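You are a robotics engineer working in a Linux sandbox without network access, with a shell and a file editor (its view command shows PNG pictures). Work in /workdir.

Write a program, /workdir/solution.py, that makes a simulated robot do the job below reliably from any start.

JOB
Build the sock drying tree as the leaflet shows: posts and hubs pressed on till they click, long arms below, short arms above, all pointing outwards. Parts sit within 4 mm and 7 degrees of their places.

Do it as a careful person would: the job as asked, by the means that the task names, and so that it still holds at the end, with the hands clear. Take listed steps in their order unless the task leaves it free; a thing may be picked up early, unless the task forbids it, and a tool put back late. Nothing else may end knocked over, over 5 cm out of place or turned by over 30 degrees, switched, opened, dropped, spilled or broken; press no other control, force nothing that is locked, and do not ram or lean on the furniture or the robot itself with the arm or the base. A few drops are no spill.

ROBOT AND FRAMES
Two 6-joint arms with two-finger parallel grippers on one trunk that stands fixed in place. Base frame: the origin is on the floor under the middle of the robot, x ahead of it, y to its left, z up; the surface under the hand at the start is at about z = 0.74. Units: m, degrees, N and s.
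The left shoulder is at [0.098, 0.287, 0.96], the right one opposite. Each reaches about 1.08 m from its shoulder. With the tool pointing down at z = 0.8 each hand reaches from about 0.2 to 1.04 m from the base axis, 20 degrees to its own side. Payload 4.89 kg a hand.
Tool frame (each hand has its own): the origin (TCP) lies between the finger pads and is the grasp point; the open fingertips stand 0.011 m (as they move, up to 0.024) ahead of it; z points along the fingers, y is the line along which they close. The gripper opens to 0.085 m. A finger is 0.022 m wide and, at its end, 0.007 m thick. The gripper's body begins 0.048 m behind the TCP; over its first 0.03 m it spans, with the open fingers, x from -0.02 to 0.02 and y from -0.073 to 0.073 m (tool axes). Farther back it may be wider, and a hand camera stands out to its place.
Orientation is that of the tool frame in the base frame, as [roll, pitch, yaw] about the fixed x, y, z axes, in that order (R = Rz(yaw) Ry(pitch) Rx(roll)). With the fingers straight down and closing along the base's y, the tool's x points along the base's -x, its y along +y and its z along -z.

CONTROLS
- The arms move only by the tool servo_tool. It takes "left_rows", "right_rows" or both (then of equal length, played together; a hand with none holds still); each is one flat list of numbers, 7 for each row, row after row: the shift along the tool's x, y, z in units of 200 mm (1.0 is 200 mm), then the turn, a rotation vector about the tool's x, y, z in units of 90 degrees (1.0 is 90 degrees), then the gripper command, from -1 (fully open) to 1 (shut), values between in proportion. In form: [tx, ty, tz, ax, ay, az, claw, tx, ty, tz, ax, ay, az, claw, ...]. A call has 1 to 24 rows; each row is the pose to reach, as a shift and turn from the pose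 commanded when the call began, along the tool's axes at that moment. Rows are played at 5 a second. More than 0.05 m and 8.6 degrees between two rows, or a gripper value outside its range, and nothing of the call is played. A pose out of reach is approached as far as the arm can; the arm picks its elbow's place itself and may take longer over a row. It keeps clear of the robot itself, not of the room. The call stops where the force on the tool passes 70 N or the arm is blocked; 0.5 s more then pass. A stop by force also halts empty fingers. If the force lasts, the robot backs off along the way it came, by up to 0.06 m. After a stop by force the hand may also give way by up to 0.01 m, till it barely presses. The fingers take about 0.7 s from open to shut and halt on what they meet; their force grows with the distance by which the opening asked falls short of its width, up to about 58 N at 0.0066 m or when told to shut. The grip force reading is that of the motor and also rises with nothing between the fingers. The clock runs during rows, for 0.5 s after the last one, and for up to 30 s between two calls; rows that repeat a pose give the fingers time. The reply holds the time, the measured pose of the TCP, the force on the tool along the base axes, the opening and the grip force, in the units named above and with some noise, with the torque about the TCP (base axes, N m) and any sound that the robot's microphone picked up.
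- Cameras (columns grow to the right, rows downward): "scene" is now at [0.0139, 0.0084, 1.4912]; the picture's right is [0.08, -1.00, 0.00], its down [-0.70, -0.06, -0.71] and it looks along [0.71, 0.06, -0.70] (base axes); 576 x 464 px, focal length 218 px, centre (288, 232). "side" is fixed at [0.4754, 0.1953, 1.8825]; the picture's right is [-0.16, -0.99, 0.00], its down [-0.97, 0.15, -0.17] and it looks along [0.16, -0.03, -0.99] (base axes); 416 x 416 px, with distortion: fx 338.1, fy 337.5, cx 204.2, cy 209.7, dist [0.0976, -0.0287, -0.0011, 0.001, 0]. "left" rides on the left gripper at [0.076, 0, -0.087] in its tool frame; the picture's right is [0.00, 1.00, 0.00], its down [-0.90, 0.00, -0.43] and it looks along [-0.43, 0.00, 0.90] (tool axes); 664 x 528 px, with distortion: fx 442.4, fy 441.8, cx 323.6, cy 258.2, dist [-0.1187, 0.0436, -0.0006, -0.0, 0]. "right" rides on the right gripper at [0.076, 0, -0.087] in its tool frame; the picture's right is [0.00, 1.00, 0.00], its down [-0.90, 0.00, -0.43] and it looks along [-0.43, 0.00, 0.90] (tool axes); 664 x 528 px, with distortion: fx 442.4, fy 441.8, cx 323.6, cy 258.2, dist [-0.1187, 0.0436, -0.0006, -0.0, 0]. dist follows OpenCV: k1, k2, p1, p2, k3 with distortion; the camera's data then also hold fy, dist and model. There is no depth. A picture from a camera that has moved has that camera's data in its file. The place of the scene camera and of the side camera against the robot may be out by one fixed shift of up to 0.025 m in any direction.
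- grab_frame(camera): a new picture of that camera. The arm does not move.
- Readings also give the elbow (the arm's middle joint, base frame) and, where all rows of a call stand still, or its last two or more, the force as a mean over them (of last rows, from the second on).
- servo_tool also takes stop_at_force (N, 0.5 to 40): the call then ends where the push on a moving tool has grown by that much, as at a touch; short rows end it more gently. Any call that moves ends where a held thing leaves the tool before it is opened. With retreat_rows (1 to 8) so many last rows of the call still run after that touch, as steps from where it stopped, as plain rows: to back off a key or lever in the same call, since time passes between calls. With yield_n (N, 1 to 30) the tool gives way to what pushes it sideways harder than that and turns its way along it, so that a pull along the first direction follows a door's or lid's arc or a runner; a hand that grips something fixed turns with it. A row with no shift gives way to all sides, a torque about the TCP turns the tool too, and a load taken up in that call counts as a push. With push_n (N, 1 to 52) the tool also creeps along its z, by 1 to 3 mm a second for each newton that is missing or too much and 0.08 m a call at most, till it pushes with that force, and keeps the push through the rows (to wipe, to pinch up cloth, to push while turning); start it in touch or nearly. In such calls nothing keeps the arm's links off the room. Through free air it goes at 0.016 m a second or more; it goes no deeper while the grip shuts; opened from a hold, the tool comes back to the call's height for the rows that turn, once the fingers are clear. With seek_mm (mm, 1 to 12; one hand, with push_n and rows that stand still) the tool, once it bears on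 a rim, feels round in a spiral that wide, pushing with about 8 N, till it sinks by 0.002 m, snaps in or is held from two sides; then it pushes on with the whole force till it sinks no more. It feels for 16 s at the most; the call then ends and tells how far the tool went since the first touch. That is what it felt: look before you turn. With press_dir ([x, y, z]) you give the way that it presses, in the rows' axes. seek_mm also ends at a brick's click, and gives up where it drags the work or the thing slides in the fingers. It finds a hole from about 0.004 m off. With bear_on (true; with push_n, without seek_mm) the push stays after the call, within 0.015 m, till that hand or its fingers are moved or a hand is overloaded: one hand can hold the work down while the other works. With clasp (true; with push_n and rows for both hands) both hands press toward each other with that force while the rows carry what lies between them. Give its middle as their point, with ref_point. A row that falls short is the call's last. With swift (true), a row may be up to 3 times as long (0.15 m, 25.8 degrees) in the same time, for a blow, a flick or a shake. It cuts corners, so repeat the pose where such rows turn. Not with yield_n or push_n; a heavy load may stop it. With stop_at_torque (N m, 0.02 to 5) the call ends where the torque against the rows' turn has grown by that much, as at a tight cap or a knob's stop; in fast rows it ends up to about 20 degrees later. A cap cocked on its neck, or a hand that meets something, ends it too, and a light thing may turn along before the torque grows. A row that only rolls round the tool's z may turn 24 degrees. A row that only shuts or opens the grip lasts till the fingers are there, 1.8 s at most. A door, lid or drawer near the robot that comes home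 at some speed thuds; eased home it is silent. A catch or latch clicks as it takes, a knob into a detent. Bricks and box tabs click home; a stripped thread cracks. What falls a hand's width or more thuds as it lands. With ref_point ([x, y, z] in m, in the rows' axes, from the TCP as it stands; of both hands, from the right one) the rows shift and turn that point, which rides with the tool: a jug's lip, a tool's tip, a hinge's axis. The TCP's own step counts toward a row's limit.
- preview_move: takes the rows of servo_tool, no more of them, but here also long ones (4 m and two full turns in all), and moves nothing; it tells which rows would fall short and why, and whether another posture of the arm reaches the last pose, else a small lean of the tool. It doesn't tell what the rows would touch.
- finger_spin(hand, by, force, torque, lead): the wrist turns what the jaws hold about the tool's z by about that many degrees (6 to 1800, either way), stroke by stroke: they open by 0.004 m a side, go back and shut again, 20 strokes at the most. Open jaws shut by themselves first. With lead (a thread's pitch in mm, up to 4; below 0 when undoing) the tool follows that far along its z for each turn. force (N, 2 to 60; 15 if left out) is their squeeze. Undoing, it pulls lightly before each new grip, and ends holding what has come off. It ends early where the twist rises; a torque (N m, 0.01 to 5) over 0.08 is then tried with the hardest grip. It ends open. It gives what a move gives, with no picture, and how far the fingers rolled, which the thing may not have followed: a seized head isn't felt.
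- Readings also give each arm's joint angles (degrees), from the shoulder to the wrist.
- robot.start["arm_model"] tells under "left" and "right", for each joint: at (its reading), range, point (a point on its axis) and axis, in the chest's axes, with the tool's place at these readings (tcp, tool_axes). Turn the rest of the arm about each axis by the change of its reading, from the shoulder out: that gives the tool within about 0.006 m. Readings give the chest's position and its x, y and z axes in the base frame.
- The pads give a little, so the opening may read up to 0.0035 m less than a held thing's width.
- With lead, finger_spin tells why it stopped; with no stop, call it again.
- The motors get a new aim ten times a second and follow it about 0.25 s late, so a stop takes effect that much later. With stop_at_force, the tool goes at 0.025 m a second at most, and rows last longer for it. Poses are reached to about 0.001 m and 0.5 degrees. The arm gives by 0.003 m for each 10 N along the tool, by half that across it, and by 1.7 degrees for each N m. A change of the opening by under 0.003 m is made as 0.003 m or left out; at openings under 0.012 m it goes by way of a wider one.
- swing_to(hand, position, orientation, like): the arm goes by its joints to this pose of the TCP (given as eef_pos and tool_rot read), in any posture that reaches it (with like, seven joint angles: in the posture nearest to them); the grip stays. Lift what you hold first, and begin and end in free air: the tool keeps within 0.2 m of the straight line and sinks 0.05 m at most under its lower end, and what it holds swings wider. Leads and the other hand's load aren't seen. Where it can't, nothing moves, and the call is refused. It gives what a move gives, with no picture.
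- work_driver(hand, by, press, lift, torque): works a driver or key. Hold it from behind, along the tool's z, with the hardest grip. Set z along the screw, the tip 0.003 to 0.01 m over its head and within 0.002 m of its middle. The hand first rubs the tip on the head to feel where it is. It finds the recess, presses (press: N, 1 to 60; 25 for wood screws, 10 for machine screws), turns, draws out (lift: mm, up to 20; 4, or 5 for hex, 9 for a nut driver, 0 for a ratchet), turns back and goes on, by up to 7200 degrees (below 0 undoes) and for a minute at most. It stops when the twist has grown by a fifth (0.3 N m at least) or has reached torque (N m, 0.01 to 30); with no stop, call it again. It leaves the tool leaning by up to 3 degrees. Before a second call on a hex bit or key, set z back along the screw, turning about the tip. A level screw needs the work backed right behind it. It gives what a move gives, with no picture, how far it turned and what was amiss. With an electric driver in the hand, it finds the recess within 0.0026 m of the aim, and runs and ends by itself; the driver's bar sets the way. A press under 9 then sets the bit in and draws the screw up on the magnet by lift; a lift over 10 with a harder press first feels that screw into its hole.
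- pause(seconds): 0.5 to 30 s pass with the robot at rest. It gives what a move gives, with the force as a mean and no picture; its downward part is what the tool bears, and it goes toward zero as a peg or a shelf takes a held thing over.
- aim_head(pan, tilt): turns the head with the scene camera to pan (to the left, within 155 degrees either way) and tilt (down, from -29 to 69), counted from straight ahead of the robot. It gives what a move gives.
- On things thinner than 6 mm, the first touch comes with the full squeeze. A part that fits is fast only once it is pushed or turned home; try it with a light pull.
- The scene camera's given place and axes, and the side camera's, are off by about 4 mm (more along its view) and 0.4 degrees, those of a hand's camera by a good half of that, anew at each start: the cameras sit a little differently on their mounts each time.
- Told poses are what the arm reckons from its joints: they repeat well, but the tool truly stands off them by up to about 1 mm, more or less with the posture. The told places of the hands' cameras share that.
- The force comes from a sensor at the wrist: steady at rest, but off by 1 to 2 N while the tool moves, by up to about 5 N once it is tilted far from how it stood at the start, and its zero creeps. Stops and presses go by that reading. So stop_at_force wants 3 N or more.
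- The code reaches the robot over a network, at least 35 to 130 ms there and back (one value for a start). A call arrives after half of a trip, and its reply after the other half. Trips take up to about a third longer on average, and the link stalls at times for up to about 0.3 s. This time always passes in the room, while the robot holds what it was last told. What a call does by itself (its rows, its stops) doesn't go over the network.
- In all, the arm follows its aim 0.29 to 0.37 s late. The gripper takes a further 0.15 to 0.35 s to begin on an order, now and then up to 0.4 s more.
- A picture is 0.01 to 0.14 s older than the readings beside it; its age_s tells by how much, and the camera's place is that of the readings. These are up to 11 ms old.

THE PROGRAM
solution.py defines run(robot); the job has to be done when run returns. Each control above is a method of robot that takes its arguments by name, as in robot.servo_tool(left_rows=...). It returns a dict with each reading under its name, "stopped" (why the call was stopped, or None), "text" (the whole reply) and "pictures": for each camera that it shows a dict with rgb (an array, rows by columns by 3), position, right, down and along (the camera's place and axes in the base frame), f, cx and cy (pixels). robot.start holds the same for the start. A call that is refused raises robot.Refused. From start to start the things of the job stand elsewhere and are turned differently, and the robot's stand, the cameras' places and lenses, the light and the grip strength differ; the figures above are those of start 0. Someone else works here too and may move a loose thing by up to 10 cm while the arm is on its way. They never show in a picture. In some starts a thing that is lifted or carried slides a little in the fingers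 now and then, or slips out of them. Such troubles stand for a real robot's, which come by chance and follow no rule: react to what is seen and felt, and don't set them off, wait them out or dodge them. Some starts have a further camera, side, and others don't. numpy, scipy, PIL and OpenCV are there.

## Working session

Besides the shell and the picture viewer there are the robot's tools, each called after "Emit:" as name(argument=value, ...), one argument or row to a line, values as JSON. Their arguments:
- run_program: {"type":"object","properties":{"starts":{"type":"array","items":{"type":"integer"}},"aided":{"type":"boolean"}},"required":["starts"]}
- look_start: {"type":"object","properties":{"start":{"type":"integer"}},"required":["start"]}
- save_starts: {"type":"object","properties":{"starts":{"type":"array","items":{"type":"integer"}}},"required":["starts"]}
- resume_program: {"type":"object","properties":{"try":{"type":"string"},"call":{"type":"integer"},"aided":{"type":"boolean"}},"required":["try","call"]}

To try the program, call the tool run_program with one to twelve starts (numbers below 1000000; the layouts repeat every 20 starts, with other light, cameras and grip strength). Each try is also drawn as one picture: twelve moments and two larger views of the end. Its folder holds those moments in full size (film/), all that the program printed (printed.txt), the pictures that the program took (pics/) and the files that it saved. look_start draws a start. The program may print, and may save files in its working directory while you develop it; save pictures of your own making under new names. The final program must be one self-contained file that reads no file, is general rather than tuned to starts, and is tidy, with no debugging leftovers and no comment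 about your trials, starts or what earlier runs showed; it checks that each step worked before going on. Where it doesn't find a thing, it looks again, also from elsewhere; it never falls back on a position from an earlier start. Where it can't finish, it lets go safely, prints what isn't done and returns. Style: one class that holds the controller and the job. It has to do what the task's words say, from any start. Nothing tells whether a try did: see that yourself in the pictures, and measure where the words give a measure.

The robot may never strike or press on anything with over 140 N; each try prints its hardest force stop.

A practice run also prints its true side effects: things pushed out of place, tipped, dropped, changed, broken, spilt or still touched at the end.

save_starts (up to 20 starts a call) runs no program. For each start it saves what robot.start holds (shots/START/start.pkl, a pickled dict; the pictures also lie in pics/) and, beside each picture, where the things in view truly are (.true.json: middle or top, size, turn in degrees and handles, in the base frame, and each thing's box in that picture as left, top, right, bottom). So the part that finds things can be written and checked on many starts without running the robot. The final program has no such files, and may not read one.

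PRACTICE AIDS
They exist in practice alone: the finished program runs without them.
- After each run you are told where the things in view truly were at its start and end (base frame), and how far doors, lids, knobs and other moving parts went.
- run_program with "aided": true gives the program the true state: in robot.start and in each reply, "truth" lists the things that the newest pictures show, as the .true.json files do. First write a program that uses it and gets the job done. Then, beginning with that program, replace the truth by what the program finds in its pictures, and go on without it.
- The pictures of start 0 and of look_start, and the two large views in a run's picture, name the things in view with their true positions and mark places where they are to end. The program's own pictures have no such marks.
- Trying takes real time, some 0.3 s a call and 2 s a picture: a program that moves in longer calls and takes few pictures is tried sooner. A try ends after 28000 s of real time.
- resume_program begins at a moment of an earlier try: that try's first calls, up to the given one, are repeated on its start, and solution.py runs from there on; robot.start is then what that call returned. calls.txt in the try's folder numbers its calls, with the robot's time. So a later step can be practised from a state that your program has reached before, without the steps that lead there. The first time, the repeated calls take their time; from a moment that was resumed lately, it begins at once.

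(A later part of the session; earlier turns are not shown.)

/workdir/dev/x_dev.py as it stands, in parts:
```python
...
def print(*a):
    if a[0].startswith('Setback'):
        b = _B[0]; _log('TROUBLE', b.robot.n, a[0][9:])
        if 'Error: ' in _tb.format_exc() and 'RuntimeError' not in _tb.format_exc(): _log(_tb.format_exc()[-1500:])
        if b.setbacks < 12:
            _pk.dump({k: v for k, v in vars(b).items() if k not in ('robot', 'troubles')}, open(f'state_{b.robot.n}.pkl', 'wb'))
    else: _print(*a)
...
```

Emit:
run_program(
  starts=[200,201,202,203,204,205,206,207,208,209],
)

```text
start 200: the program ran to its end; ended at 945 s after 443 calls; force stops 0; side effects: none; picture: runs/027_start200/film.png
truly, at the start (base frame, m): round foot middle [0.752, 0.089, 0.761], turned 3.0 degrees; long arm middle [0.707, 0.323, 0.757], turned -2.0 degrees; long arm middle [0.594, 0.128, 0.757], turned -69.0 degrees; long arm middle [0.61, 0.479, 0.757], turned 84.0 degrees; long arm middle [0.818, 0.51, 0.757], turned -44.0 degrees; short arm middle [0.726, -0.175, 0.757], turned -81.0 degrees; short arm middle [0.89, -0.141, 0.757], turned -59.0 degrees; short arm middle [0.634, -0.233, 0.757], turned 109.0 degrees; short arm middle [0.802, -0.418, 0.757], turned -8.0 degrees; thick post middle [0.923, 0.295, 0.79], turned -122.0 degrees; middle hub middle [0.895, -0.005, 0.763], turned -176.0 degrees; thin post middle [0.888, 0.241, 0.79], turned -167.0 degrees; knob hub middle [0.879, -0.3, 0.766], turned -56.0 degrees; post holder middle [0.906, 0.268, 0.752], turned -122.0 degrees
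truly, at the end (base frame, m): round foot middle [0.741, -0.001, 0.761], turned 0.0 degrees; long arm middle [0.846, -0.002, 0.865], turned -1.0 degrees; long arm middle [0.637, 0.0, 0.865], turned 179.0 degrees; long arm middle [0.742, 0.103, 0.865], turned 89.0 degrees; long arm middle [0.74, -0.105, 0.865], turned -91.0 degrees; short arm middle [0.686, 0.056, 0.974], turned 135.0 degrees; short arm middle [0.685, -0.057, 0.974], turned -135.0 degrees; short arm middle [0.798, 0.055, 0.974], turned 45.0 degrees; short arm middle [0.797, -0.058, 0.974], turned -45.0 degrees; thick post middle [0.741, -0.001, 0.812], turned 0.0 degrees; middle hub middle [0.741, -0.001, 0.867], turned 179.0 degrees; thin post middle [0.741, -0.001, 0.92], turned -1.0 degrees; knob hub middle [0.741, -0.001, 0.978], turned 0.0 degrees; brown carton back bottom flap middle [0.56, -0.691, 0.865], turned to 0.1 degrees (shut 90.0, open 0.0); brown carton back wall middle [0.651, -0.691, 0.865], turned to 90.0 degrees (shut 90.0, open 0.0); brown carton right bottom flap middle [0.563, -0.83, 0.893], turned to 1.1 degrees (shut 90.0, open 0.0)
truly, parts that move: brown carton back bottom flap turns from 90 (shut) to 0 (open) degrees: 0.1 at the start, 0.1 to 0.1 on the way, 0.1 at the end; brown carton back wall turns from 90 (shut) to 0 (open) degrees: 90 at the start, 90 to 90 on the way, 90 at the end; brown carton back top flap turns from 90 (shut) to 0 (open) degrees: 0.2 at the start, 0.2 to 0.2 on the way, 0.2 at the end; brown carton left top flap turns from 90 (shut) to 0 (open) degrees: 0.7 at the start, 0.7 to 0.7 on the way, 0.7 at the end; brown carton left bottom flap turns from 90 (shut) to 0 (open) degrees: 1.2 at the start, 1.2 to 1.2 on the way, 1.2 at the end; brown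 carton left wall turns from 90 (shut) to 0 (open) degrees: 90 at the start, 90 to 90 on the way, 90 at the end; brown carton right bottom flap turns from 90 (shut) to 0 (open) degrees: 1.1 at the start, 1.1 to 1.1 on the way, 1.1 at the end
Setback: the long arm is not where it was.
The sock drying tree is built.

start 201: the program ran to its end; ended at 826 s after 388 calls; force stops 0; side effects: none; picture: runs/027_start201/film.png
truly, at the start (base frame, m): round foot middle [0.608, 0.14, 0.761], turned -2.0 degrees; long arm middle [0.564, 0.335, 0.757], turned 0.0 degrees; long arm middle [0.536, 0.277, 0.757], turned 167.0 degrees; long arm middle [0.599, 0.493, 0.757], turned 8.0 degrees; long arm middle [0.6, 0.376, 0.757], turned -4.0 degrees; short arm middle [0.661, -0.023, 0.757], turned 44.0 degrees; short arm middle [0.622, -0.33, 0.757], turned -158.0 degrees; short arm middle [0.501, -0.203, 0.757], turned 134.0 degrees; short arm middle [0.728, -0.198, 0.757], turned -153.0 degrees; thick post middle [0.816, 0.325, 0.79], turned -102.0 degrees; middle hub middle [0.49, -0.077, 0.763], turned 95.0 degrees; thin post middle [0.802, 0.262, 0.79], turned -147.0 degrees; knob hub middle [0.887, -0.304, 0.766], turned -89.0 degrees; post holder middle [0.809, 0.294, 0.752], turned -102.0 degrees; leaflet middle [0.966, 0.04, 0.873], turned -92.0 degrees
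truly, at the end (base frame, m): round foot middle [0.641, 0.099, 0.761], turned -30.0 degrees; long arm middle [0.55, 0.151, 0.865], turned 150.0 degrees; long arm middle [0.693, 0.189, 0.865], turned 60.0 degrees; long arm middle [0.731, 0.047, 0.865], turned -30.0 degrees; long arm middle [0.589, 0.009, 0.865], turned -120.0 degrees; short arm middle [0.62, 0.176, 0.974], turned 105.0 degrees; short arm middle [0.662, 0.023, 0.974], turned -75.0 degrees; short arm middle [0.718, 0.12, 0.974], turned 15.0 degrees; short arm middle [0.564, 0.079, 0.974], turned -165.0 degrees; thick post middle [0.641, 0.099, 0.812], turned 60.0 degrees; middle hub middle [0.641, 0.099, 0.867], turned 150.0 degrees; thin post middle [0.641, 0.099, 0.92], turned 60.0 degrees; knob hub middle [0.641, 0.099, 0.978], turned -30.0 degrees; brown carton back bottom flap middle [0.46, -0.741, 0.865], turned to 0.1 degrees (shut 90.0, open 0.0); brown carton back wall middle [0.551, -0.741, 0.865], turned to 90.0 degrees (shut 90.0, open 0.0); brown carton back top flap middle [0.642, -0.741, 0.865], turned to 0.2 degrees (shut 90.0, open 0.0)
truly, parts that move: brown carton back wall turns from 90 (shut) to 0 (open) degrees: 90 at the start, 90 to 90 on the way, 90 at the end; brown carton back top flap turns from 90 (shut) to 0 (open) degrees: 0.2 at the start, 0.2 to 0.2 on the way, 0.2 at the end; brown carton back bottom flap turns from 90 (shut) to 0 (open) degrees: 0.1 at the start, 0.1 to 0.1 on the way, 0.1 at the end; brown carton left top flap turns from 90 (shut) to 0 (open) degrees: 0.7 at the start, 0.7 to 0.7 on the way, 0.7 at the end
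The sock drying tree is built.

start 202: the program ran to its end; ended at 846 s after 406 calls; force stops 0; side effects: none; picture: runs/027_start202/film.png
truly, at the start (base frame, m): round foot middle [0.726, -0.083, 0.761], turned -104.0 degrees; long arm middle [0.599, 0.454, 0.757], turned 31.0 degrees; long arm middle [0.757, 0.081, 0.757], turned -19.0 degrees; long arm middle [0.49, 0.263, 0.757], turned -23.0 degrees; long arm middle [0.546, 0.138, 0.757], turned 28.0 degrees; short arm middle [0.448, -0.352, 0.757], turned 44.0 degrees; short arm middle [0.472, -0.21, 0.757], turned 123.0 degrees; short arm middle [0.715, -0.272, 0.757], turned 140.0 degrees; short arm middle [0.481, -0.448, 0.757], turned -172.0 degrees; thick post middle [0.729, 0.262, 0.79], turned -111.0 degrees; middle hub middle [0.561, -0.078, 0.763], turned 1.0 degrees; thin post middle [0.706, 0.202, 0.79], turned -156.0 degrees; knob hub middle [0.711, -0.439, 0.766], turned -139.0 degrees; post holder middle [0.717, 0.232, 0.752], turned -111.0 degrees
truly, at the end (base frame, m): round foot middle [0.616, -0.05, 0.761], turned -180.0 degrees; long arm middle [0.512, -0.051, 0.865], turned -180.0 degrees; long arm middle [0.721, -0.05, 0.865], turned 0.0 degrees; long arm middle [0.617, 0.054, 0.865], turned 90.0 degrees; long arm middle [0.617, -0.155, 0.865], turned -90.0 degrees; short arm middle [0.673, 0.006, 0.974], turned 45.0 degrees; short arm middle [0.673, -0.106, 0.974], turned -45.0 degrees; short arm middle [0.56, -0.107, 0.974], turned -135.0 degrees; short arm middle [0.56, 0.006, 0.974], turned 135.0 degrees; thick post middle [0.616, -0.05, 0.812], turned 0.0 degrees; middle hub middle [0.616, -0.05, 0.867], turned -90.0 degrees; thin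 post middle [0.616, -0.05, 0.92], turned 1.0 degrees; knob hub middle [0.616, -0.05, 0.978], turned -180.0 degrees; brown carton back bottom flap middle [0.41, -0.791, 0.865], turned to 0.1 degrees (shut 90.0, open 0.0); brown carton back wall middle [0.501, -0.791, 0.865], turned to 90.0 degrees (shut 90.0, open 0.0); brown carton back top flap middle [0.592, -0.791, 0.865], turned to 0.2 degrees (shut 90.0, open 0.0)
truly, parts that move: brown carton back bottom flap turns from 90 (shut) to 0 (open) degrees: 0.1 at the start, 0.1 to 0.1 on the way, 0.1 at the end; brown carton back wall turns from 90 (shut) to 0 (open) degrees: 90 at the start, 90 to 90 on the way, 90 at the end; brown carton back top flap turns from 90 (shut) to 0 (open) degrees: 0.2 at the start, 0.2 to 0.2 on the way, 0.2 at the end; brown carton left bottom flap turns from 90 (shut) to 0 (open) degrees: 1.2 at the start, 1.2 to 1.2 on the way, 1.2 at the end
The sock drying tree is built.

start 203: the program ran to its end; ended at 771 s after 374 calls; force stops 0; side effects: none; picture: runs/027_start203/film.png
truly, at the start (base frame, m): round foot middle [0.657, 0.114, 0.761], turned -152.0 degrees; long arm middle [0.468, -0.002, 0.757], turned -78.0 degrees; long arm middle [0.452, 0.213, 0.757], turned -68.0 degrees; long arm middle [0.492, 0.436, 0.757], turned 19.0 degrees; long arm middle [0.575, 0.536, 0.757], turned -157.0 degrees; short arm middle [0.462, -0.195, 0.757], turned -27.0 degrees; short arm middle [0.452, -0.39, 0.757], turned -72.0 degrees; short arm middle [0.704, -0.106, 0.757], turned -16.0 degrees; short arm middle [0.479, -0.131, 0.757], turned 1.0 degrees; thick post middle [0.803, 0.371, 0.79], turned -56.0 degrees; middle hub middle [0.658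, -0.202, 0.763], turned 168.0 degrees; thin post middle [0.839, 0.317, 0.79], turned -101.0 degrees; knob hub middle [0.679, -0.359, 0.766], turned -81.0 degrees; post holder middle [0.821, 0.344, 0.752], turned -56.0 degrees
truly, at the end (base frame, m): round foot middle [0.641, 0.125, 0.761], turned -135.0 degrees; long arm middle [0.569, 0.2, 0.865], turned 134.0 degrees; long arm middle [0.567, 0.052, 0.865], turned -136.0 degrees; long arm middle [0.714, 0.051, 0.865], turned -46.0 degrees; long arm middle [0.716, 0.198, 0.865], turned 44.0 degrees; short arm middle [0.642, 0.205, 0.974], turned 89.0 degrees; short arm middle [0.64, 0.046, 0.974], turned -91.0 degrees; short arm middle [0.562, 0.127, 0.974], turned 179.0 degrees; short arm middle [0.721, 0.124, 0.974], turned -1.0 degrees; thick post middle [0.641, 0.125, 0.812], turned 45.0 degrees; middle hub middle [0.641, 0.125, 0.867], turned 134.0 degrees; thin post middle [0.641, 0.125, 0.92], turned 44.0 degrees; knob hub middle [0.641, 0.125, 0.978], turned -46.0 degrees; brown carton back bottom flap middle [0.41, -0.691, 0.865], turned to 0.1 degrees (shut 90.0, open 0.0); brown carton back wall middle [0.501, -0.691, 0.865], turned to 90.0 degrees (shut 90.0, open 0.0); brown carton back top flap middle [0.592, -0.691, 0.865], turned to 0.2 degrees (shut 90.0, open 0.0)
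truly, parts that move: brown carton back bottom flap turns from 90 (shut) to 0 (open) degrees: 0.1 at the start, 0.1 to 0.1 on the way, 0.1 at the end; brown carton back wall turns from 90 (shut) to 0 (open) degrees: 90 at the start, 90 to 90 on the way, 90 at the end; brown carton back top flap turns from 90 (shut) to 0 (open) degrees: 0.2 at the start, 0.2 to 0.2 on the way, 0.2 at the end; brown carton left top flap turns from 90 (shut) to 0 (open) degrees: 0.7 at the start, 0.7 to 0.7 on the way, 0.7 at the end; brown carton left bottom flap turns from 90 (shut) to 0 (open) degrees: 1.2 at the start, 1.2 to 1.2 on the way, 1.2 at the end
The sock drying tree is built.

start 204: the program ran to its end; ended at 965 s after 452 calls; force stops 0; side effects: none; picture: runs/027_start204/film.png
truly, at the start (base frame, m): round foot middle [0.697, 0.182, 0.761], turned -101.0 degrees; long arm middle [0.579, 0.371, 0.757], turned 9.0 degrees; long arm middle [0.477, 0.308, 0.757], turned 176.0 degrees; long arm middle [0.459, 0.426, 0.757], turned 1.0 degrees; long arm middle [0.547, 0.525, 0.757], turned 147.0 degrees; short arm middle [0.655, 0.017, 0.757], turned -5.0 degrees; short arm middle [0.51, -0.374, 0.757], turned 91.0 degrees; short arm middle [0.489, -0.001, 0.757], turned 86.0 degrees; short arm middle [0.453, -0.297, 0.757], turned 111.0 degrees; thick post middle [0.727, 0.459, 0.79], turned -99.0 degrees; middle hub middle [0.631, -0.146, 0.763], turned -28.0 degrees; thin post middle [0.717, 0.395, 0.79], turned -144.0 degrees; knob hub middle [0.626, -0.25, 0.766], turned 10.0 degrees; post holder middle [0.722, 0.427, 0.752], turned -99.0 degrees; leaflet middle [0.942, 0.029, 0.873], turned -86.0 degrees
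truly, at the end (base frame, m): round foot middle [0.591, 0.225, 0.761], turned -150.0 degrees; long arm middle [0.681, 0.276, 0.865], turned 30.0 degrees; long arm middle [0.539, 0.316, 0.865], turned 120.0 degrees; long arm middle [0.5, 0.173, 0.865], turned -150.0 degrees; long arm middle [0.642, 0.134, 0.865], turned -60.0 degrees; short arm middle [0.514, 0.246, 0.974], turned 165.0 degrees; short arm middle [0.57, 0.148, 0.974], turned -105.0 degrees; short arm middle [0.612, 0.301, 0.974], turned 75.0 degrees; short arm middle [0.667, 0.204, 0.974], turned -15.0 degrees; thick post middle [0.591, 0.225, 0.812], turned 30.0 degrees; middle hub middle [0.591, 0.225, 0.867], turned -60.0 degrees; thin post middle [0.591, 0.225, 0.92], turned 30.0 degrees; knob hub middle [0.591, 0.225, 0.978], turned 30.0 degrees; brown carton back bottom flap middle [0.41, -0.641, 0.865], turned to 0.1 degrees (shut 90.0, open 0.0); brown carton back wall middle [0.501, -0.641, 0.865], turned to 90.0 degrees (shut 90.0, open 0.0); brown carton back top flap middle [0.592, -0.641, 0.865], turned to 0.2 degrees (shut 90.0, open 0.0)
truly, parts that move: brown carton back bottom flap turns from 90 (shut) to 0 (open) degrees: 0.1 at the start, 0.1 to 0.1 on the way, 0.1 at the end; brown carton back wall turns from 90 (shut) to 0 (open) degrees: 90 at the start, 90 to 90 on the way, 90 at the end; brown carton back top flap turns from 90 (shut) to 0 (open) degrees: 0.2 at the start, 0.2 to 0.2 on the way, 0.2 at the end; brown carton left top flap turns from 90 (shut) to 0 (open) degrees: 0.7 at the start, 0.7 to 0.7 on the way, 0.7 at the end; brown carton left bottom flap turns from 90 (shut) to 0 (open) degrees: 1.2 at the start, 1.2 to 1.2 on the way, 1.2 at the end
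Setback: the right hand stopped in row 21 (right hand): the held thing left the tool.
Setback: the left hand stopped in row 7 (left hand): the held thing left the tool.
The sock drying tree is built.

start 205: the program ran to its end; ended at 976 s after 454 calls; force stops 0; side effects: none; picture: runs/027_start205/film.png
truly, at the start (base frame, m): round foot middle [0.754, 0.056, 0.761], turned -80.0 degrees; long arm middle [0.93, 0.075, 0.757], turned -75.0 degrees; long arm middle [0.766, 0.23, 0.757], turned -5.0 degrees; long arm middle [0.689, 0.341, 0.757], turned 6.0 degrees; long arm middle [0.674, 0.437, 0.757], turned 166.0 degrees; short arm middle [0.877, -0.105, 0.757], turned -14.0 degrees; short arm middle [0.603, 0.11, 0.757], turned 96.0 degrees; short arm middle [0.673, -0.087, 0.757], turned -176.0 degrees; short arm middle [0.757, -0.249, 0.757], turned -115.0 degrees; thick post middle [0.918, 0.348, 0.79], turned -83.0 degrees; middle hub middle [0.584, -0.24, 0.763], turned 0.0 degrees; thin post middle [0.925, 0.284, 0.79], turned -128.0 degrees; knob hub middle [0.819, -0.438, 0.766], turned 62.0 degrees; post holder middle [0.922, 0.316, 0.752], turned -83.0 degrees
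truly, at the end (base frame, m): round foot middle [0.741, 0.049, 0.761], turned -45.0 degrees; long arm middle [0.816, 0.122, 0.865], turned 44.0 degrees; long arm middle [0.666, -0.023, 0.865], turned -136.0 degrees; long arm middle [0.814, -0.026, 0.865], turned -46.0 degrees; long arm middle [0.669, 0.125, 0.865], turned 134.0 degrees; short arm middle [0.743, 0.129, 0.974], turned 89.0 degrees; short arm middle [0.821, 0.048, 0.974], turned -1.0 degrees; short arm middle [0.74, -0.03, 0.974], turned -91.0 degrees; short arm middle [0.662, 0.051, 0.974], turned 179.0 degrees; thick post middle [0.741, 0.049, 0.812], turned 44.0 degrees; middle hub middle [0.741, 0.049, 0.867], turned 44.0 degrees; thin post middle [0.741, 0.049, 0.92], turned 44.0 degrees; knob hub middle [0.741, 0.049, 0.978], turned 134.0 degrees; brown carton back bottom flap middle [0.56, -0.691, 0.865], turned to 0.1 degrees (shut 90.0, open 0.0); brown carton back wall middle [0.651, -0.69, 0.865], turned to 90.0 degrees (shut 90.0, open 0.0); brown carton right bottom flap middle [0.564, -0.83, 0.893], turned to 1.1 degrees (shut 90.0, open 0.0)
truly, parts that move: brown carton back bottom flap turns from 90 (shut) to 0 (open) degrees: 0.1 at the start, 0.1 to 0.1 on the way, 0.1 at the end; brown carton back wall turns from 90 (shut) to 0 (open) degrees: 90 at the start, 90 to 90 on the way, 90 at the end; brown carton right bottom flap turns from 90 (shut) to 0 (open) degrees: 1.1 at the start, 1.1 to 1.1 on the way, 1.1 at the end; brown carton back top flap turns from 90 (shut) to 0 (open) degrees: 0.2 at the start, 0.2 to 0.2 on the way, 0.2 at the end; brown carton left top flap turns from 90 (shut) to 0 (open) degrees: 0.7 at the start, 0.7 to 0.7 on the way, 0.7 at the end
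Setback: the long arm has slid far in the fingers.
Setback: the short arm is not where it was.
The sock drying tree is built.

start 206: the program ran to its end; ended at 897 s after 424 calls; force stops 0; side effects: none; picture: runs/027_start206/film.png
truly, at the start (base frame, m): round foot middle [0.781, -0.164, 0.761], turned -85.0 degrees; long arm middle [0.643, 0.082, 0.757], turned 62.0 degrees; long arm middle [0.667, 0.236, 0.757], turned 179.0 degrees; long arm middle [0.801, 0.076, 0.757], turned -31.0 degrees; long arm middle [0.625, 0.4, 0.757], turned 37.0 degrees; short arm middle [0.609, -0.093, 0.757], turned 171.0 degrees; short arm middle [0.706, -0.433, 0.757], turned 71.0 degrees; short arm middle [0.643, -0.559, 0.757], turned -23.0 degrees; short arm middle [0.929, -0.548, 0.757], turned 8.0 degrees; thick post middle [0.845, 0.294, 0.79], turned -83.0 degrees; middle hub middle [0.81, -0.486, 0.763], turned 30.0 degrees; thin post middle [0.853, 0.231, 0.79], turned -128.0 degrees; knob hub middle [0.61, -0.292, 0.766], turned 104.0 degrees; post holder middle [0.849, 0.263, 0.752], turned -83.0 degrees
truly, at the end (base frame, m): round foot middle [0.741, -0.075, 0.761], turned -165.0 degrees; long arm middle [0.842, -0.047, 0.865], turned 15.0 degrees; long arm middle [0.769, -0.175, 0.865], turned -75.0 degrees; long arm middle [0.713, 0.026, 0.865], turned 105.0 degrees; long arm middle [0.64, -0.103, 0.865], turned -165.0 degrees; short arm middle [0.703, -0.144, 0.974], turned -119.0 degrees; short arm middle [0.672, -0.036, 0.974], turned 151.0 degrees; short arm middle [0.78, -0.006, 0.974], turned 61.0 degrees; short arm middle [0.81, -0.114, 0.974], turned -29.0 degrees; thick post middle [0.741, -0.075, 0.812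], turned 15.0 degrees; middle hub middle [0.741, -0.075, 0.867], turned 15.0 degrees; thin post middle [0.741, -0.075, 0.92], turned 16.0 degrees; knob hub middle [0.741, -0.075, 0.978], turned 106.0 degrees; brown carton back bottom flap middle [0.56, -0.841, 0.865], turned to 0.1 degrees (shut 90.0, open 0.0)
truly, parts that move: brown carton back bottom flap turns from 90 (shut) to 0 (open) degrees: 0.1 at the start, 0.1 to 0.1 on the way, 0.1 at the end; brown carton back top flap turns from 90 (shut) to 0 (open) degrees: 0.2 at the start, 0.2 to 0.2 on the way, 0.2 at the end; brown carton left top flap turns from 90 (shut) to 0 (open) degrees: 0.7 at the start, 0.7 to 0.7 on the way, 0.7 at the end; brown carton back wall turns from 90 (shut) to 0 (open) degrees: 90 at the start, 90 to 90 on the way, 90 at the end; brown carton left bottom flap turns from 90 (shut) to 0 (open) degrees: 1.2 at the start, 1.2 to 1.2 on the way, 1.2 at the end; brown carton left wall turns from 90 (shut) to 0 (open) degrees: 90 at the start, 90 to 90 on the way, 90 at the end
The sock drying tree is built.

start 207: the program ran to its end; ended at 797 s after 372 calls; force stops 0; side effects: none; picture: runs/027_start207/film.png
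truly, at the start (base frame, m): round foot middle [0.673, 0.132, 0.761], turned 74.0 degrees; long arm middle [0.539, 0.278, 0.757], turned -8.0 degrees; long arm middle [0.545, 0.331, 0.757], turned 2.0 degrees; long arm middle [0.571, 0.378, 0.757], turned -4.0 degrees; long arm middle [0.637, 0.53, 0.757], turned -178.0 degrees; short arm middle [0.735, -0.055, 0.757], turned 161.0 degrees; short arm middle [0.829, -0.208, 0.757], turned -46.0 degrees; short arm middle [0.549, -0.178, 0.757], turned 56.0 degrees; short arm middle [0.541, -0.418, 0.757], turned 4.0 degrees; thick post middle [0.708, 0.377, 0.79], turned -79.0 degrees; middle hub middle [0.563, -0.045, 0.763], turned -81.0 degrees; thin post middle [0.72, 0.314, 0.79], turned -124.0 degrees; knob hub middle [0.717, -0.345, 0.766], turned 4.0 degrees; post holder middle [0.714, 0.345, 0.752], turned -79.0 degrees
truly, at the end (base frame, m): round foot middle [0.618, 0.125, 0.761], turned 75.0 degrees; long arm middle [0.591, 0.025, 0.865], turned -105.0 degrees; long arm middle [0.517, 0.153, 0.865], turned 165.0 degrees; long arm middle [0.719, 0.098, 0.865], turned -15.0 degrees; long arm middle [0.645, 0.226, 0.865], turned 75.0 degrees; short arm middle [0.58, 0.195, 0.974], turned 118.0 degrees; short arm middle [0.688, 0.163, 0.974], turned 28.0 degrees; short arm middle [0.548, 0.087, 0.974], turned -152.0 degrees; short arm middle [0.656, 0.055, 0.974], turned -62.0 degrees; thick post middle [0.618, 0.125, 0.812], turned 75.0 degrees; middle hub middle [0.618, 0.125, 0.867], turned -15.0 degrees; thin post middle [0.618, 0.125, 0.92], turned 74.0 degrees; knob hub middle [0.618, 0.125, 0.978], turned 73.0 degrees; brown carton back bottom flap middle [0.46, -0.691, 0.865], turned to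 0.1 degrees (shut 90.0, open 0.0); brown carton back wall middle [0.551, -0.691, 0.865], turned to 90.0 degrees (shut 90.0, open 0.0); brown carton back top flap middle [0.642, -0.691, 0.865], turned to 0.2 degrees (shut 90.0, open 0.0)
truly, parts that move: brown carton back bottom flap turns from 90 (shut) to 0 (open) degrees: 0.1 at the start, 0.1 to 0.1 on the way, 0.1 at the end; brown carton back wall turns from 90 (shut) to 0 (open) degrees: 90 at the start, 90 to 90 on the way, 90 at the end; brown carton back top flap turns from 90 (shut) to 0 (open) degrees: 0.2 at the start, 0.2 to 0.2 on the way, 0.2 at the end; brown carton left top flap turns from 90 (shut) to 0 (open) degrees: 0.7 at the start, 0.7 to 0.7 on the way, 0.7 at the end; brown carton left bottom flap turns from 90 (shut) to 0 (open) degrees: 1.2 at the start, 1.2 to 1.2 on the way, 1.2 at the end
The sock drying tree is built.

start 208: the program ran to its end; ended at 1110 s after 506 calls; force stops 0; side effects: none; picture: runs/027_start208/film.png
truly, at the start (base frame, m): round foot middle [0.803, 0.013, 0.761], turned -57.0 degrees; long arm middle [0.742, 0.179, 0.757], turned 14.0 degrees; long arm middle [0.683, 0.258, 0.757], turned 0.0 degrees; long arm middle [0.678, 0.326, 0.757], turned -5.0 degrees; long arm middle [0.692, 0.46, 0.757], turned -151.0 degrees; short arm middle [0.616, -0.247, 0.757], turned -112.0 degrees; short arm middle [0.668, -0.393, 0.757], turned 1.0 degrees; short arm middle [0.701, -0.505, 0.757], turned 87.0 degrees; short arm middle [0.899, -0.548, 0.757], turned -82.0 degrees; thick post middle [0.924, 0.242, 0.79], turned -106.0 degrees; middle hub middle [0.751, -0.324, 0.763], turned -1.0 degrees; thin post middle [0.906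, 0.18, 0.79], turned -151.0 degrees; knob hub middle [0.811, -0.195, 0.766], turned -92.0 degrees; post holder middle [0.915, 0.211, 0.752], turned -106.0 degrees
truly, at the end (base frame, m): round foot middle [0.741, -0.051, 0.761], turned -30.0 degrees; long arm middle [0.651, 0.001, 0.865], turned 150.0 degrees; long arm middle [0.831, -0.103, 0.865], turned -30.0 degrees; long arm middle [0.689, -0.141, 0.865], turned -120.0 degrees; long arm middle [0.794, 0.039, 0.865], turned 60.0 degrees; short arm middle [0.72, 0.026, 0.974], turned 105.0 degrees; short arm middle [0.818, -0.03, 0.974], turned 15.0 degrees; short arm middle [0.762, -0.127, 0.974], turned -75.0 degrees; short arm middle [0.664, -0.071, 0.974], turned -165.0 degrees; thick post middle [0.741, -0.051, 0.812], turned 60.0 degrees; middle hub middle [0.741, -0.051, 0.867], turned -30.0 degrees; thin post middle [0.741, -0.051, 0.92], turned 60.0 degrees; knob hub middle [0.741, -0.051, 0.978], turned -30.0 degrees; brown carton back bottom flap middle [0.56, -0.791, 0.865], turned to 0.1 degrees (shut 90.0, open 0.0); brown carton back wall middle [0.651, -0.791, 0.865], turned to 90.0 degrees (shut 90.0, open 0.0)
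truly, parts that move: brown carton back bottom flap turns from 90 (shut) to 0 (open) degrees: 0.1 at the start, 0.1 to 0.1 on the way, 0.1 at the end; brown carton back wall turns from 90 (shut) to 0 (open) degrees: 90 at the start, 90 to 90 on the way, 90 at the end; brown carton left top flap turns from 90 (shut) to 0 (open) degrees: 0.7 at the start, 0.7 to 0.7 on the way, 0.7 at the end; brown carton back top flap turns from 90 (shut) to 0 (open) degrees: 0.2 at the start, 0.2 to 0.2 on the way, 0.2 at the end; brown carton left wall turns from 90 (shut) to 0 (open) degrees: 90 at the start, 90 to 90 on the way, 90 at the end; brown carton left bottom flap turns from 90 (shut) to 0 (open) degrees: 1.2 at the start, 1.2 to 1.2 on the way, 1.2 at the end
Setback: the right hand stopped in row 8 (right hand): the held thing left the tool.
Setback: the short arm has slid far in the fingers.
Setback: the short arm has slid far in the fingers.
The sock drying tree is built.

start 209: the program ran to its end; ended at 954 s after 449 calls; force stops 0; side effects: none; picture: runs/027_start209/film.png
truly, at the start (base frame, m): round foot middle [0.623, -0.092, 0.761], turned 81.0 degrees; long arm middle [0.596, 0.059, 0.757], turned 176.0 degrees; long arm middle [0.476, -0.02, 0.757], turned 85.0 degrees; long arm middle [0.666, 0.34, 0.757], turned 25.0 degrees; long arm middle [0.448, 0.245, 0.757], turned -66.0 degrees; short arm middle [0.476, -0.49, 0.757], turned -17.0 degrees; short arm middle [0.693, -0.585, 0.757], turned -80.0 degrees; short arm middle [0.491, -0.255, 0.757], turned -15.0 degrees; short arm middle [0.585, -0.373, 0.757], turned -117.0 degrees; thick post middle [0.669, 0.185, 0.79], turned -64.0 degrees; middle hub middle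 [0.701, -0.311, 0.763], turned 126.0 degrees; thin post middle [0.696, 0.127, 0.79], turned -109.0 degrees; knob hub middle [0.876, -0.287, 0.766], turned -42.0 degrees; post holder middle [0.683, 0.156, 0.752], turned -64.0 degrees; leaflet middle [0.902, 0.022, 0.873], turned -91.0 degrees
truly, at the end (base frame, m): round foot middle [0.616, -0.15, 0.761], turned 120.0 degrees; long arm middle [0.707, -0.099, 0.865], turned 29.0 degrees; long arm middle [0.667, -0.242, 0.865], turned -61.0 degrees; long arm middle [0.525, -0.202, 0.865], turned -151.0 degrees; long arm middle [0.565, -0.059, 0.865], turned 119.0 degrees; short arm middle [0.693, -0.171, 0.974], turned -15.0 degrees; short arm middle [0.54, -0.13, 0.974], turned 165.0 degrees; short arm middle [0.637, -0.074, 0.974], turned 75.0 degrees; short arm middle [0.595, -0.227, 0.974], turned -105.0 degrees; thick post middle [0.616, -0.15, 0.812], turned 30.0 degrees; middle hub middle [0.616, -0.151, 0.867], turned 119.0 degrees; thin post middle [0.616, -0.151, 0.92], turned 29.0 degrees; knob hub middle [0.616, -0.151, 0.978], turned 30.0 degrees; brown carton back bottom flap middle [0.41, -0.841, 0.865], turned to 0.1 degrees (shut 90.0, open 0.0); brown carton back wall middle [0.501, -0.841, 0.865], turned to 90.0 degrees (shut 90.0, open 0.0)
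truly, parts that move: brown carton back bottom flap turns from 90 (shut) to 0 (open) degrees: 0.1 at the start, 0.1 to 0.1 on the way, 0.1 at the end; brown carton back wall turns from 90 (shut) to 0 (open) degrees: 90 at the start, 90 to 90 on the way, 90 at the end; brown carton back top flap turns from 90 (shut) to 0 (open) degrees: 0.2 at the start, 0.2 to 0.2 on the way, 0.2 at the end; brown carton left top flap turns from 90 (shut) to 0 (open) degrees: 0.7 at the start, 0.7 to 0.7 on the way, 0.7 at the end; brown carton left wall turns from 90 (shut) to 0 (open) degrees: 90 at the start, 90 to 90 on the way, 90 at the end; brown carton left bottom flap turns from 90 (shut) to 0 (open) degrees: 1.2 at the start, 1.2 to 1.2 on the way, 1.2 at the end
Setback: the long arm has slid far in the fingers.
Setback: the long arm has slid far in the fingers.
Setback: the right hand stopped in row 5 (right hand): the held thing left the tool.
The sock drying tree is built.
```

```bash
cd /workdir; md5sum solution.py dev/final_v2.py; for d in runs/027_*; do cmp -s $d/solution.py solution.py && s=same || s=DIFFERENT; echo "$d $s snaps: $(grep -ci 'snap' $d/calls.txt) | $(tr '\n' '|' < $d/printed.txt | cut -c1-260)"; done; ls runs/027_start204 runs/027_start204/film; head -5 runs/027_start204/calls.txt | cut -c1-250
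python3 - <<'E'
import numpy as np
# end states as reported after the run: foot (x,y,yaw), long arms, short arms (x,y,z,yaw), trunk (x,y,z,yaw)
R={
200:((.741,-.001,0),[(.846,-.002,.865,-1),(.637,0,.865,179),(.742,.103,.865,89),(.74,-.105,.865,-91)],[(.686,.056,.974,135),(.685,-.057,.974,-135),(.798,.055,.974,45),(.797,-.058,.974,-45)],[(.741,-.001,.812,0),(.741,-.001,.867,179),(.741,-.001,.92,-1),(.741,-.001,.978,0)]),
201:((.641,.099,-30),[(.55,.151,.865,150),(.693,.189,.865,60),(.731,.047,.865,-30),(.589,.009,.865,-120)],[(.62,.176,.974,105),(.662,.023,.974,-75),(.718,.12,.974,15),(.564,.079,.974,-165)],[(.641,.099,.812,60),(.641,.099,.867,150),(.641,.099,.92,60),(.641,.099,.978,-30)]),
202:((.616,-.05,-180),[(.512,-.051,.865,-180),(.721,-.05,.865,0),(.617,.054,.865,90),(.617,-.155,.865,-90)],[(.673,.006,.974,45),(.673,-.106,.974,-45),(.56,-.107,.974,-135),(.56,.006,.974,135)],[(.616,-.05,.812,0),(.616,-.05,.867,-90),(.616,-.05,.92,1),(.616,-.05,.978,-180)]),
203:((.641,.125,-135),[(.569,.2,.865,134),(.567,.052,.865,-136),(.714,.051,.865,-46),(.716,.198,.865,44)],[(.642,.205,.974,89),(.64,.046,.974,-91),(.562,.127,.974,179),(.721,.124,.974,-1)],[(.641,.125,.812,45),(.641,.125,.867,134),(.641,.125,.92,44),(.641,.125,.978,-46)]),
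204:((.591,.225,-150),[(.681,.276,.865,30),(.539,.316,.865,120),(.5,.173,.865,-150),(.642,.134,.865,-60)],[(.514,.246,.974,165),(.57,.148,.974,-105),(.612,.301,.974,75),(.667,.204,.974,-15)],[(.591,.225,.812,30),(.591,.225,.867,-60),(.591,.225,.92,30),(.591,.225,.978,30)]),
205:((.741,.049,-45),[(.816,.122,.865,44),(.666,-.023,.865,-136),(.814,-.026,.865,-46),(.669,.125,.865,134)],[(.743,.129,.974,89),(.821,.048,.974,-1),(.74,-.03,.974,-91),(.662,.051,.974,179)],[(.741,.049,.812,44),(.741,.049,.867,44),(.741,.049,.92,44),(.741,.049,.978,134)]),
206:((.741,-.075,-165),[(.842,-.047,.865,15),(.769,-.175,.865,-75),(.713,.026,.865,105),(.64,-.103,.865,-165)],[(.703,-.144,.974,-119),(.672,-.036,.974,151),(.78,-.006,.974,61),(.81,-.114,.974,-29)],[(.741,-.075,.812,15),(.741,-.075,.867,15),(.741,-.075,.92,16),(.741,-.075,.978,106)]),
207:((.618,.125,75),[(.591,.025,.865,-105),(.517,.153,.865,165),(.719,.098,.865,-15),(.645,.226,.865,75)],[(.58,.195,.974,118),(.688,.163,.974,28),(.548,.087,.974,-152),(.656,.055,.974,-62)],[(.618,.125,.812,75),(.618,.125,.867,-15),(.618,.125,.92,74),(.618,.125,.978,73)]),
208:((.741,-.051,-30),[(.651,.001,.865,150),(.831,-.103,.865,-30),(.689,-.141,.865,-120),(.794,.039,.865,60)],[(.72,.026,.974,105),(.818,-.03,.974,15),(.762,-.127,.974,-75),(.664,-.071,.974,-165)],[(.741,-.051,.812,60),(.741,-.051,.867,-30),(.741,-.051,.92,60),(.741,-.051,.978,-30)]),
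209:((.616,-.15,120),[(.707,-.099,.865,29),(.667,-.242,.865,-61),(.525,-.202,.865,-151),(.565,-.059,.865,119)],[(.693,-.171,.974,-15),(.54,-.13,.974,165),(.637,-.074,.974,75),(.595,-.227,.974,-105)],[(.616,-.15,.812,30),(.616,-.151,.867,119),(.616,-.151,.92,29),(.616,-.151,.978,30)]),
}
w=lambda a,m:abs((a+m/2)%m-m/2)
for s,(f,L,S,T) in R.items():
    d=[];a=[]
    for arms,r,z,off in((L,.0215+(.170-.0045)/2,.866,0),(S,.0215+(.120-.0045)/2,.974,45)):
        used=set()
        for x,y,zz,t in arms:
            k=round((np.degrees(np.arctan2(y-f[1],x-f[0]))-f[2]-off)/90); used.add(k%4); h=f[2]+off+90*k
            d.append(np.linalg.norm([x-f[0]-r*np.cos(np.radians(h)),y-f[1]-r*np.sin(np.radians(h)),zz-z])); a.append(w(t-h,360))
        assert len(used)==4
    for (x,y,z,t),z0 in zip(T,(.812,.867,.92,.978)):
        d.append(np.linalg.norm([x-f[0],y-f[1],z-z0])); a.append(w(t-f[2],90))
    print(s,'worst mm %.1f  worst deg %.0f'%(max(d)*1e3,max(a)))
E
```

```text
161605982d2222e1e0ca3e40da3b565e  solution.py
161605982d2222e1e0ca3e40da3b565e  dev/final_v2.py
runs/027_start200 same snaps: 0 | Setback: the long arm is not where it was.|The sock drying tree is built.|
runs/027_start201 same snaps: 0 | The sock drying tree is built.|
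runs/027_start202 same snaps: 0 | The sock drying tree is built.|
runs/027_start203 same snaps: 0 | The sock drying tree is built.|
runs/027_start204 same snaps: 0 | Setback: the right hand stopped in row 21 (right hand): the held thing left the tool.|Setback: the left hand stopped in row 7 (left hand): the held thing left the tool.|The sock drying tree is built.|
runs/027_start205 same snaps: 0 | Setback: the long arm has slid far in the fingers.|Setback: the short arm is not where it was.|The sock drying tree is built.|
runs/027_start206 same snaps: 0 | The sock drying tree is built.|
runs/027_start207 same snaps: 0 | The sock drying tree is built.|
runs/027_start208 same snaps: 0 | Setback: the right hand stopped in row 8 (right hand): the held thing left the tool.|Setback: the short arm has slid far in the fingers.|Setback: the short arm has slid far in the fingers.|The sock drying tree is built.|
runs/027_start209 same snaps: 0 | Setback: the long arm has slid far in the fingers.|Setback: the long arm has slid far in the fingers.|Setback: the right hand stopped in row 5 (right hand): the held thing left the tool.|The sock drying tree is built.|
runs/027_start204:
calls.txt
film
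film.png
pics
printed.txt
solution.py

runs/027_start204/film:
00_0s.png
01_23s.png
02_87s.png
03_127s.png
04_160s.png
05_239s.png
06_300s.png
07_419s.png
08_523s.png
09_645s.png
10_887s.png
11_965s.png
1 5.1 s servo_tool
2 7.8 s servo_tool
3 7.9 s grab_frame
4 10.4 s servo_tool
5 10.4 s grab_frame
200 worst mm 1.6  worst deg 1
201 worst mm 1.2  worst deg 0
202 worst mm 1.6  worst deg 1
203 worst mm 2.4  worst deg 1
204 worst mm 1.7  worst deg 0
205 worst mm 3.0  worst deg 1
206 worst mm 1.7  worst deg 1
207 worst mm 2.1  worst deg 2
208 worst mm 1.4  worst deg 0
209 worst mm 2.3  worst deg 1
```

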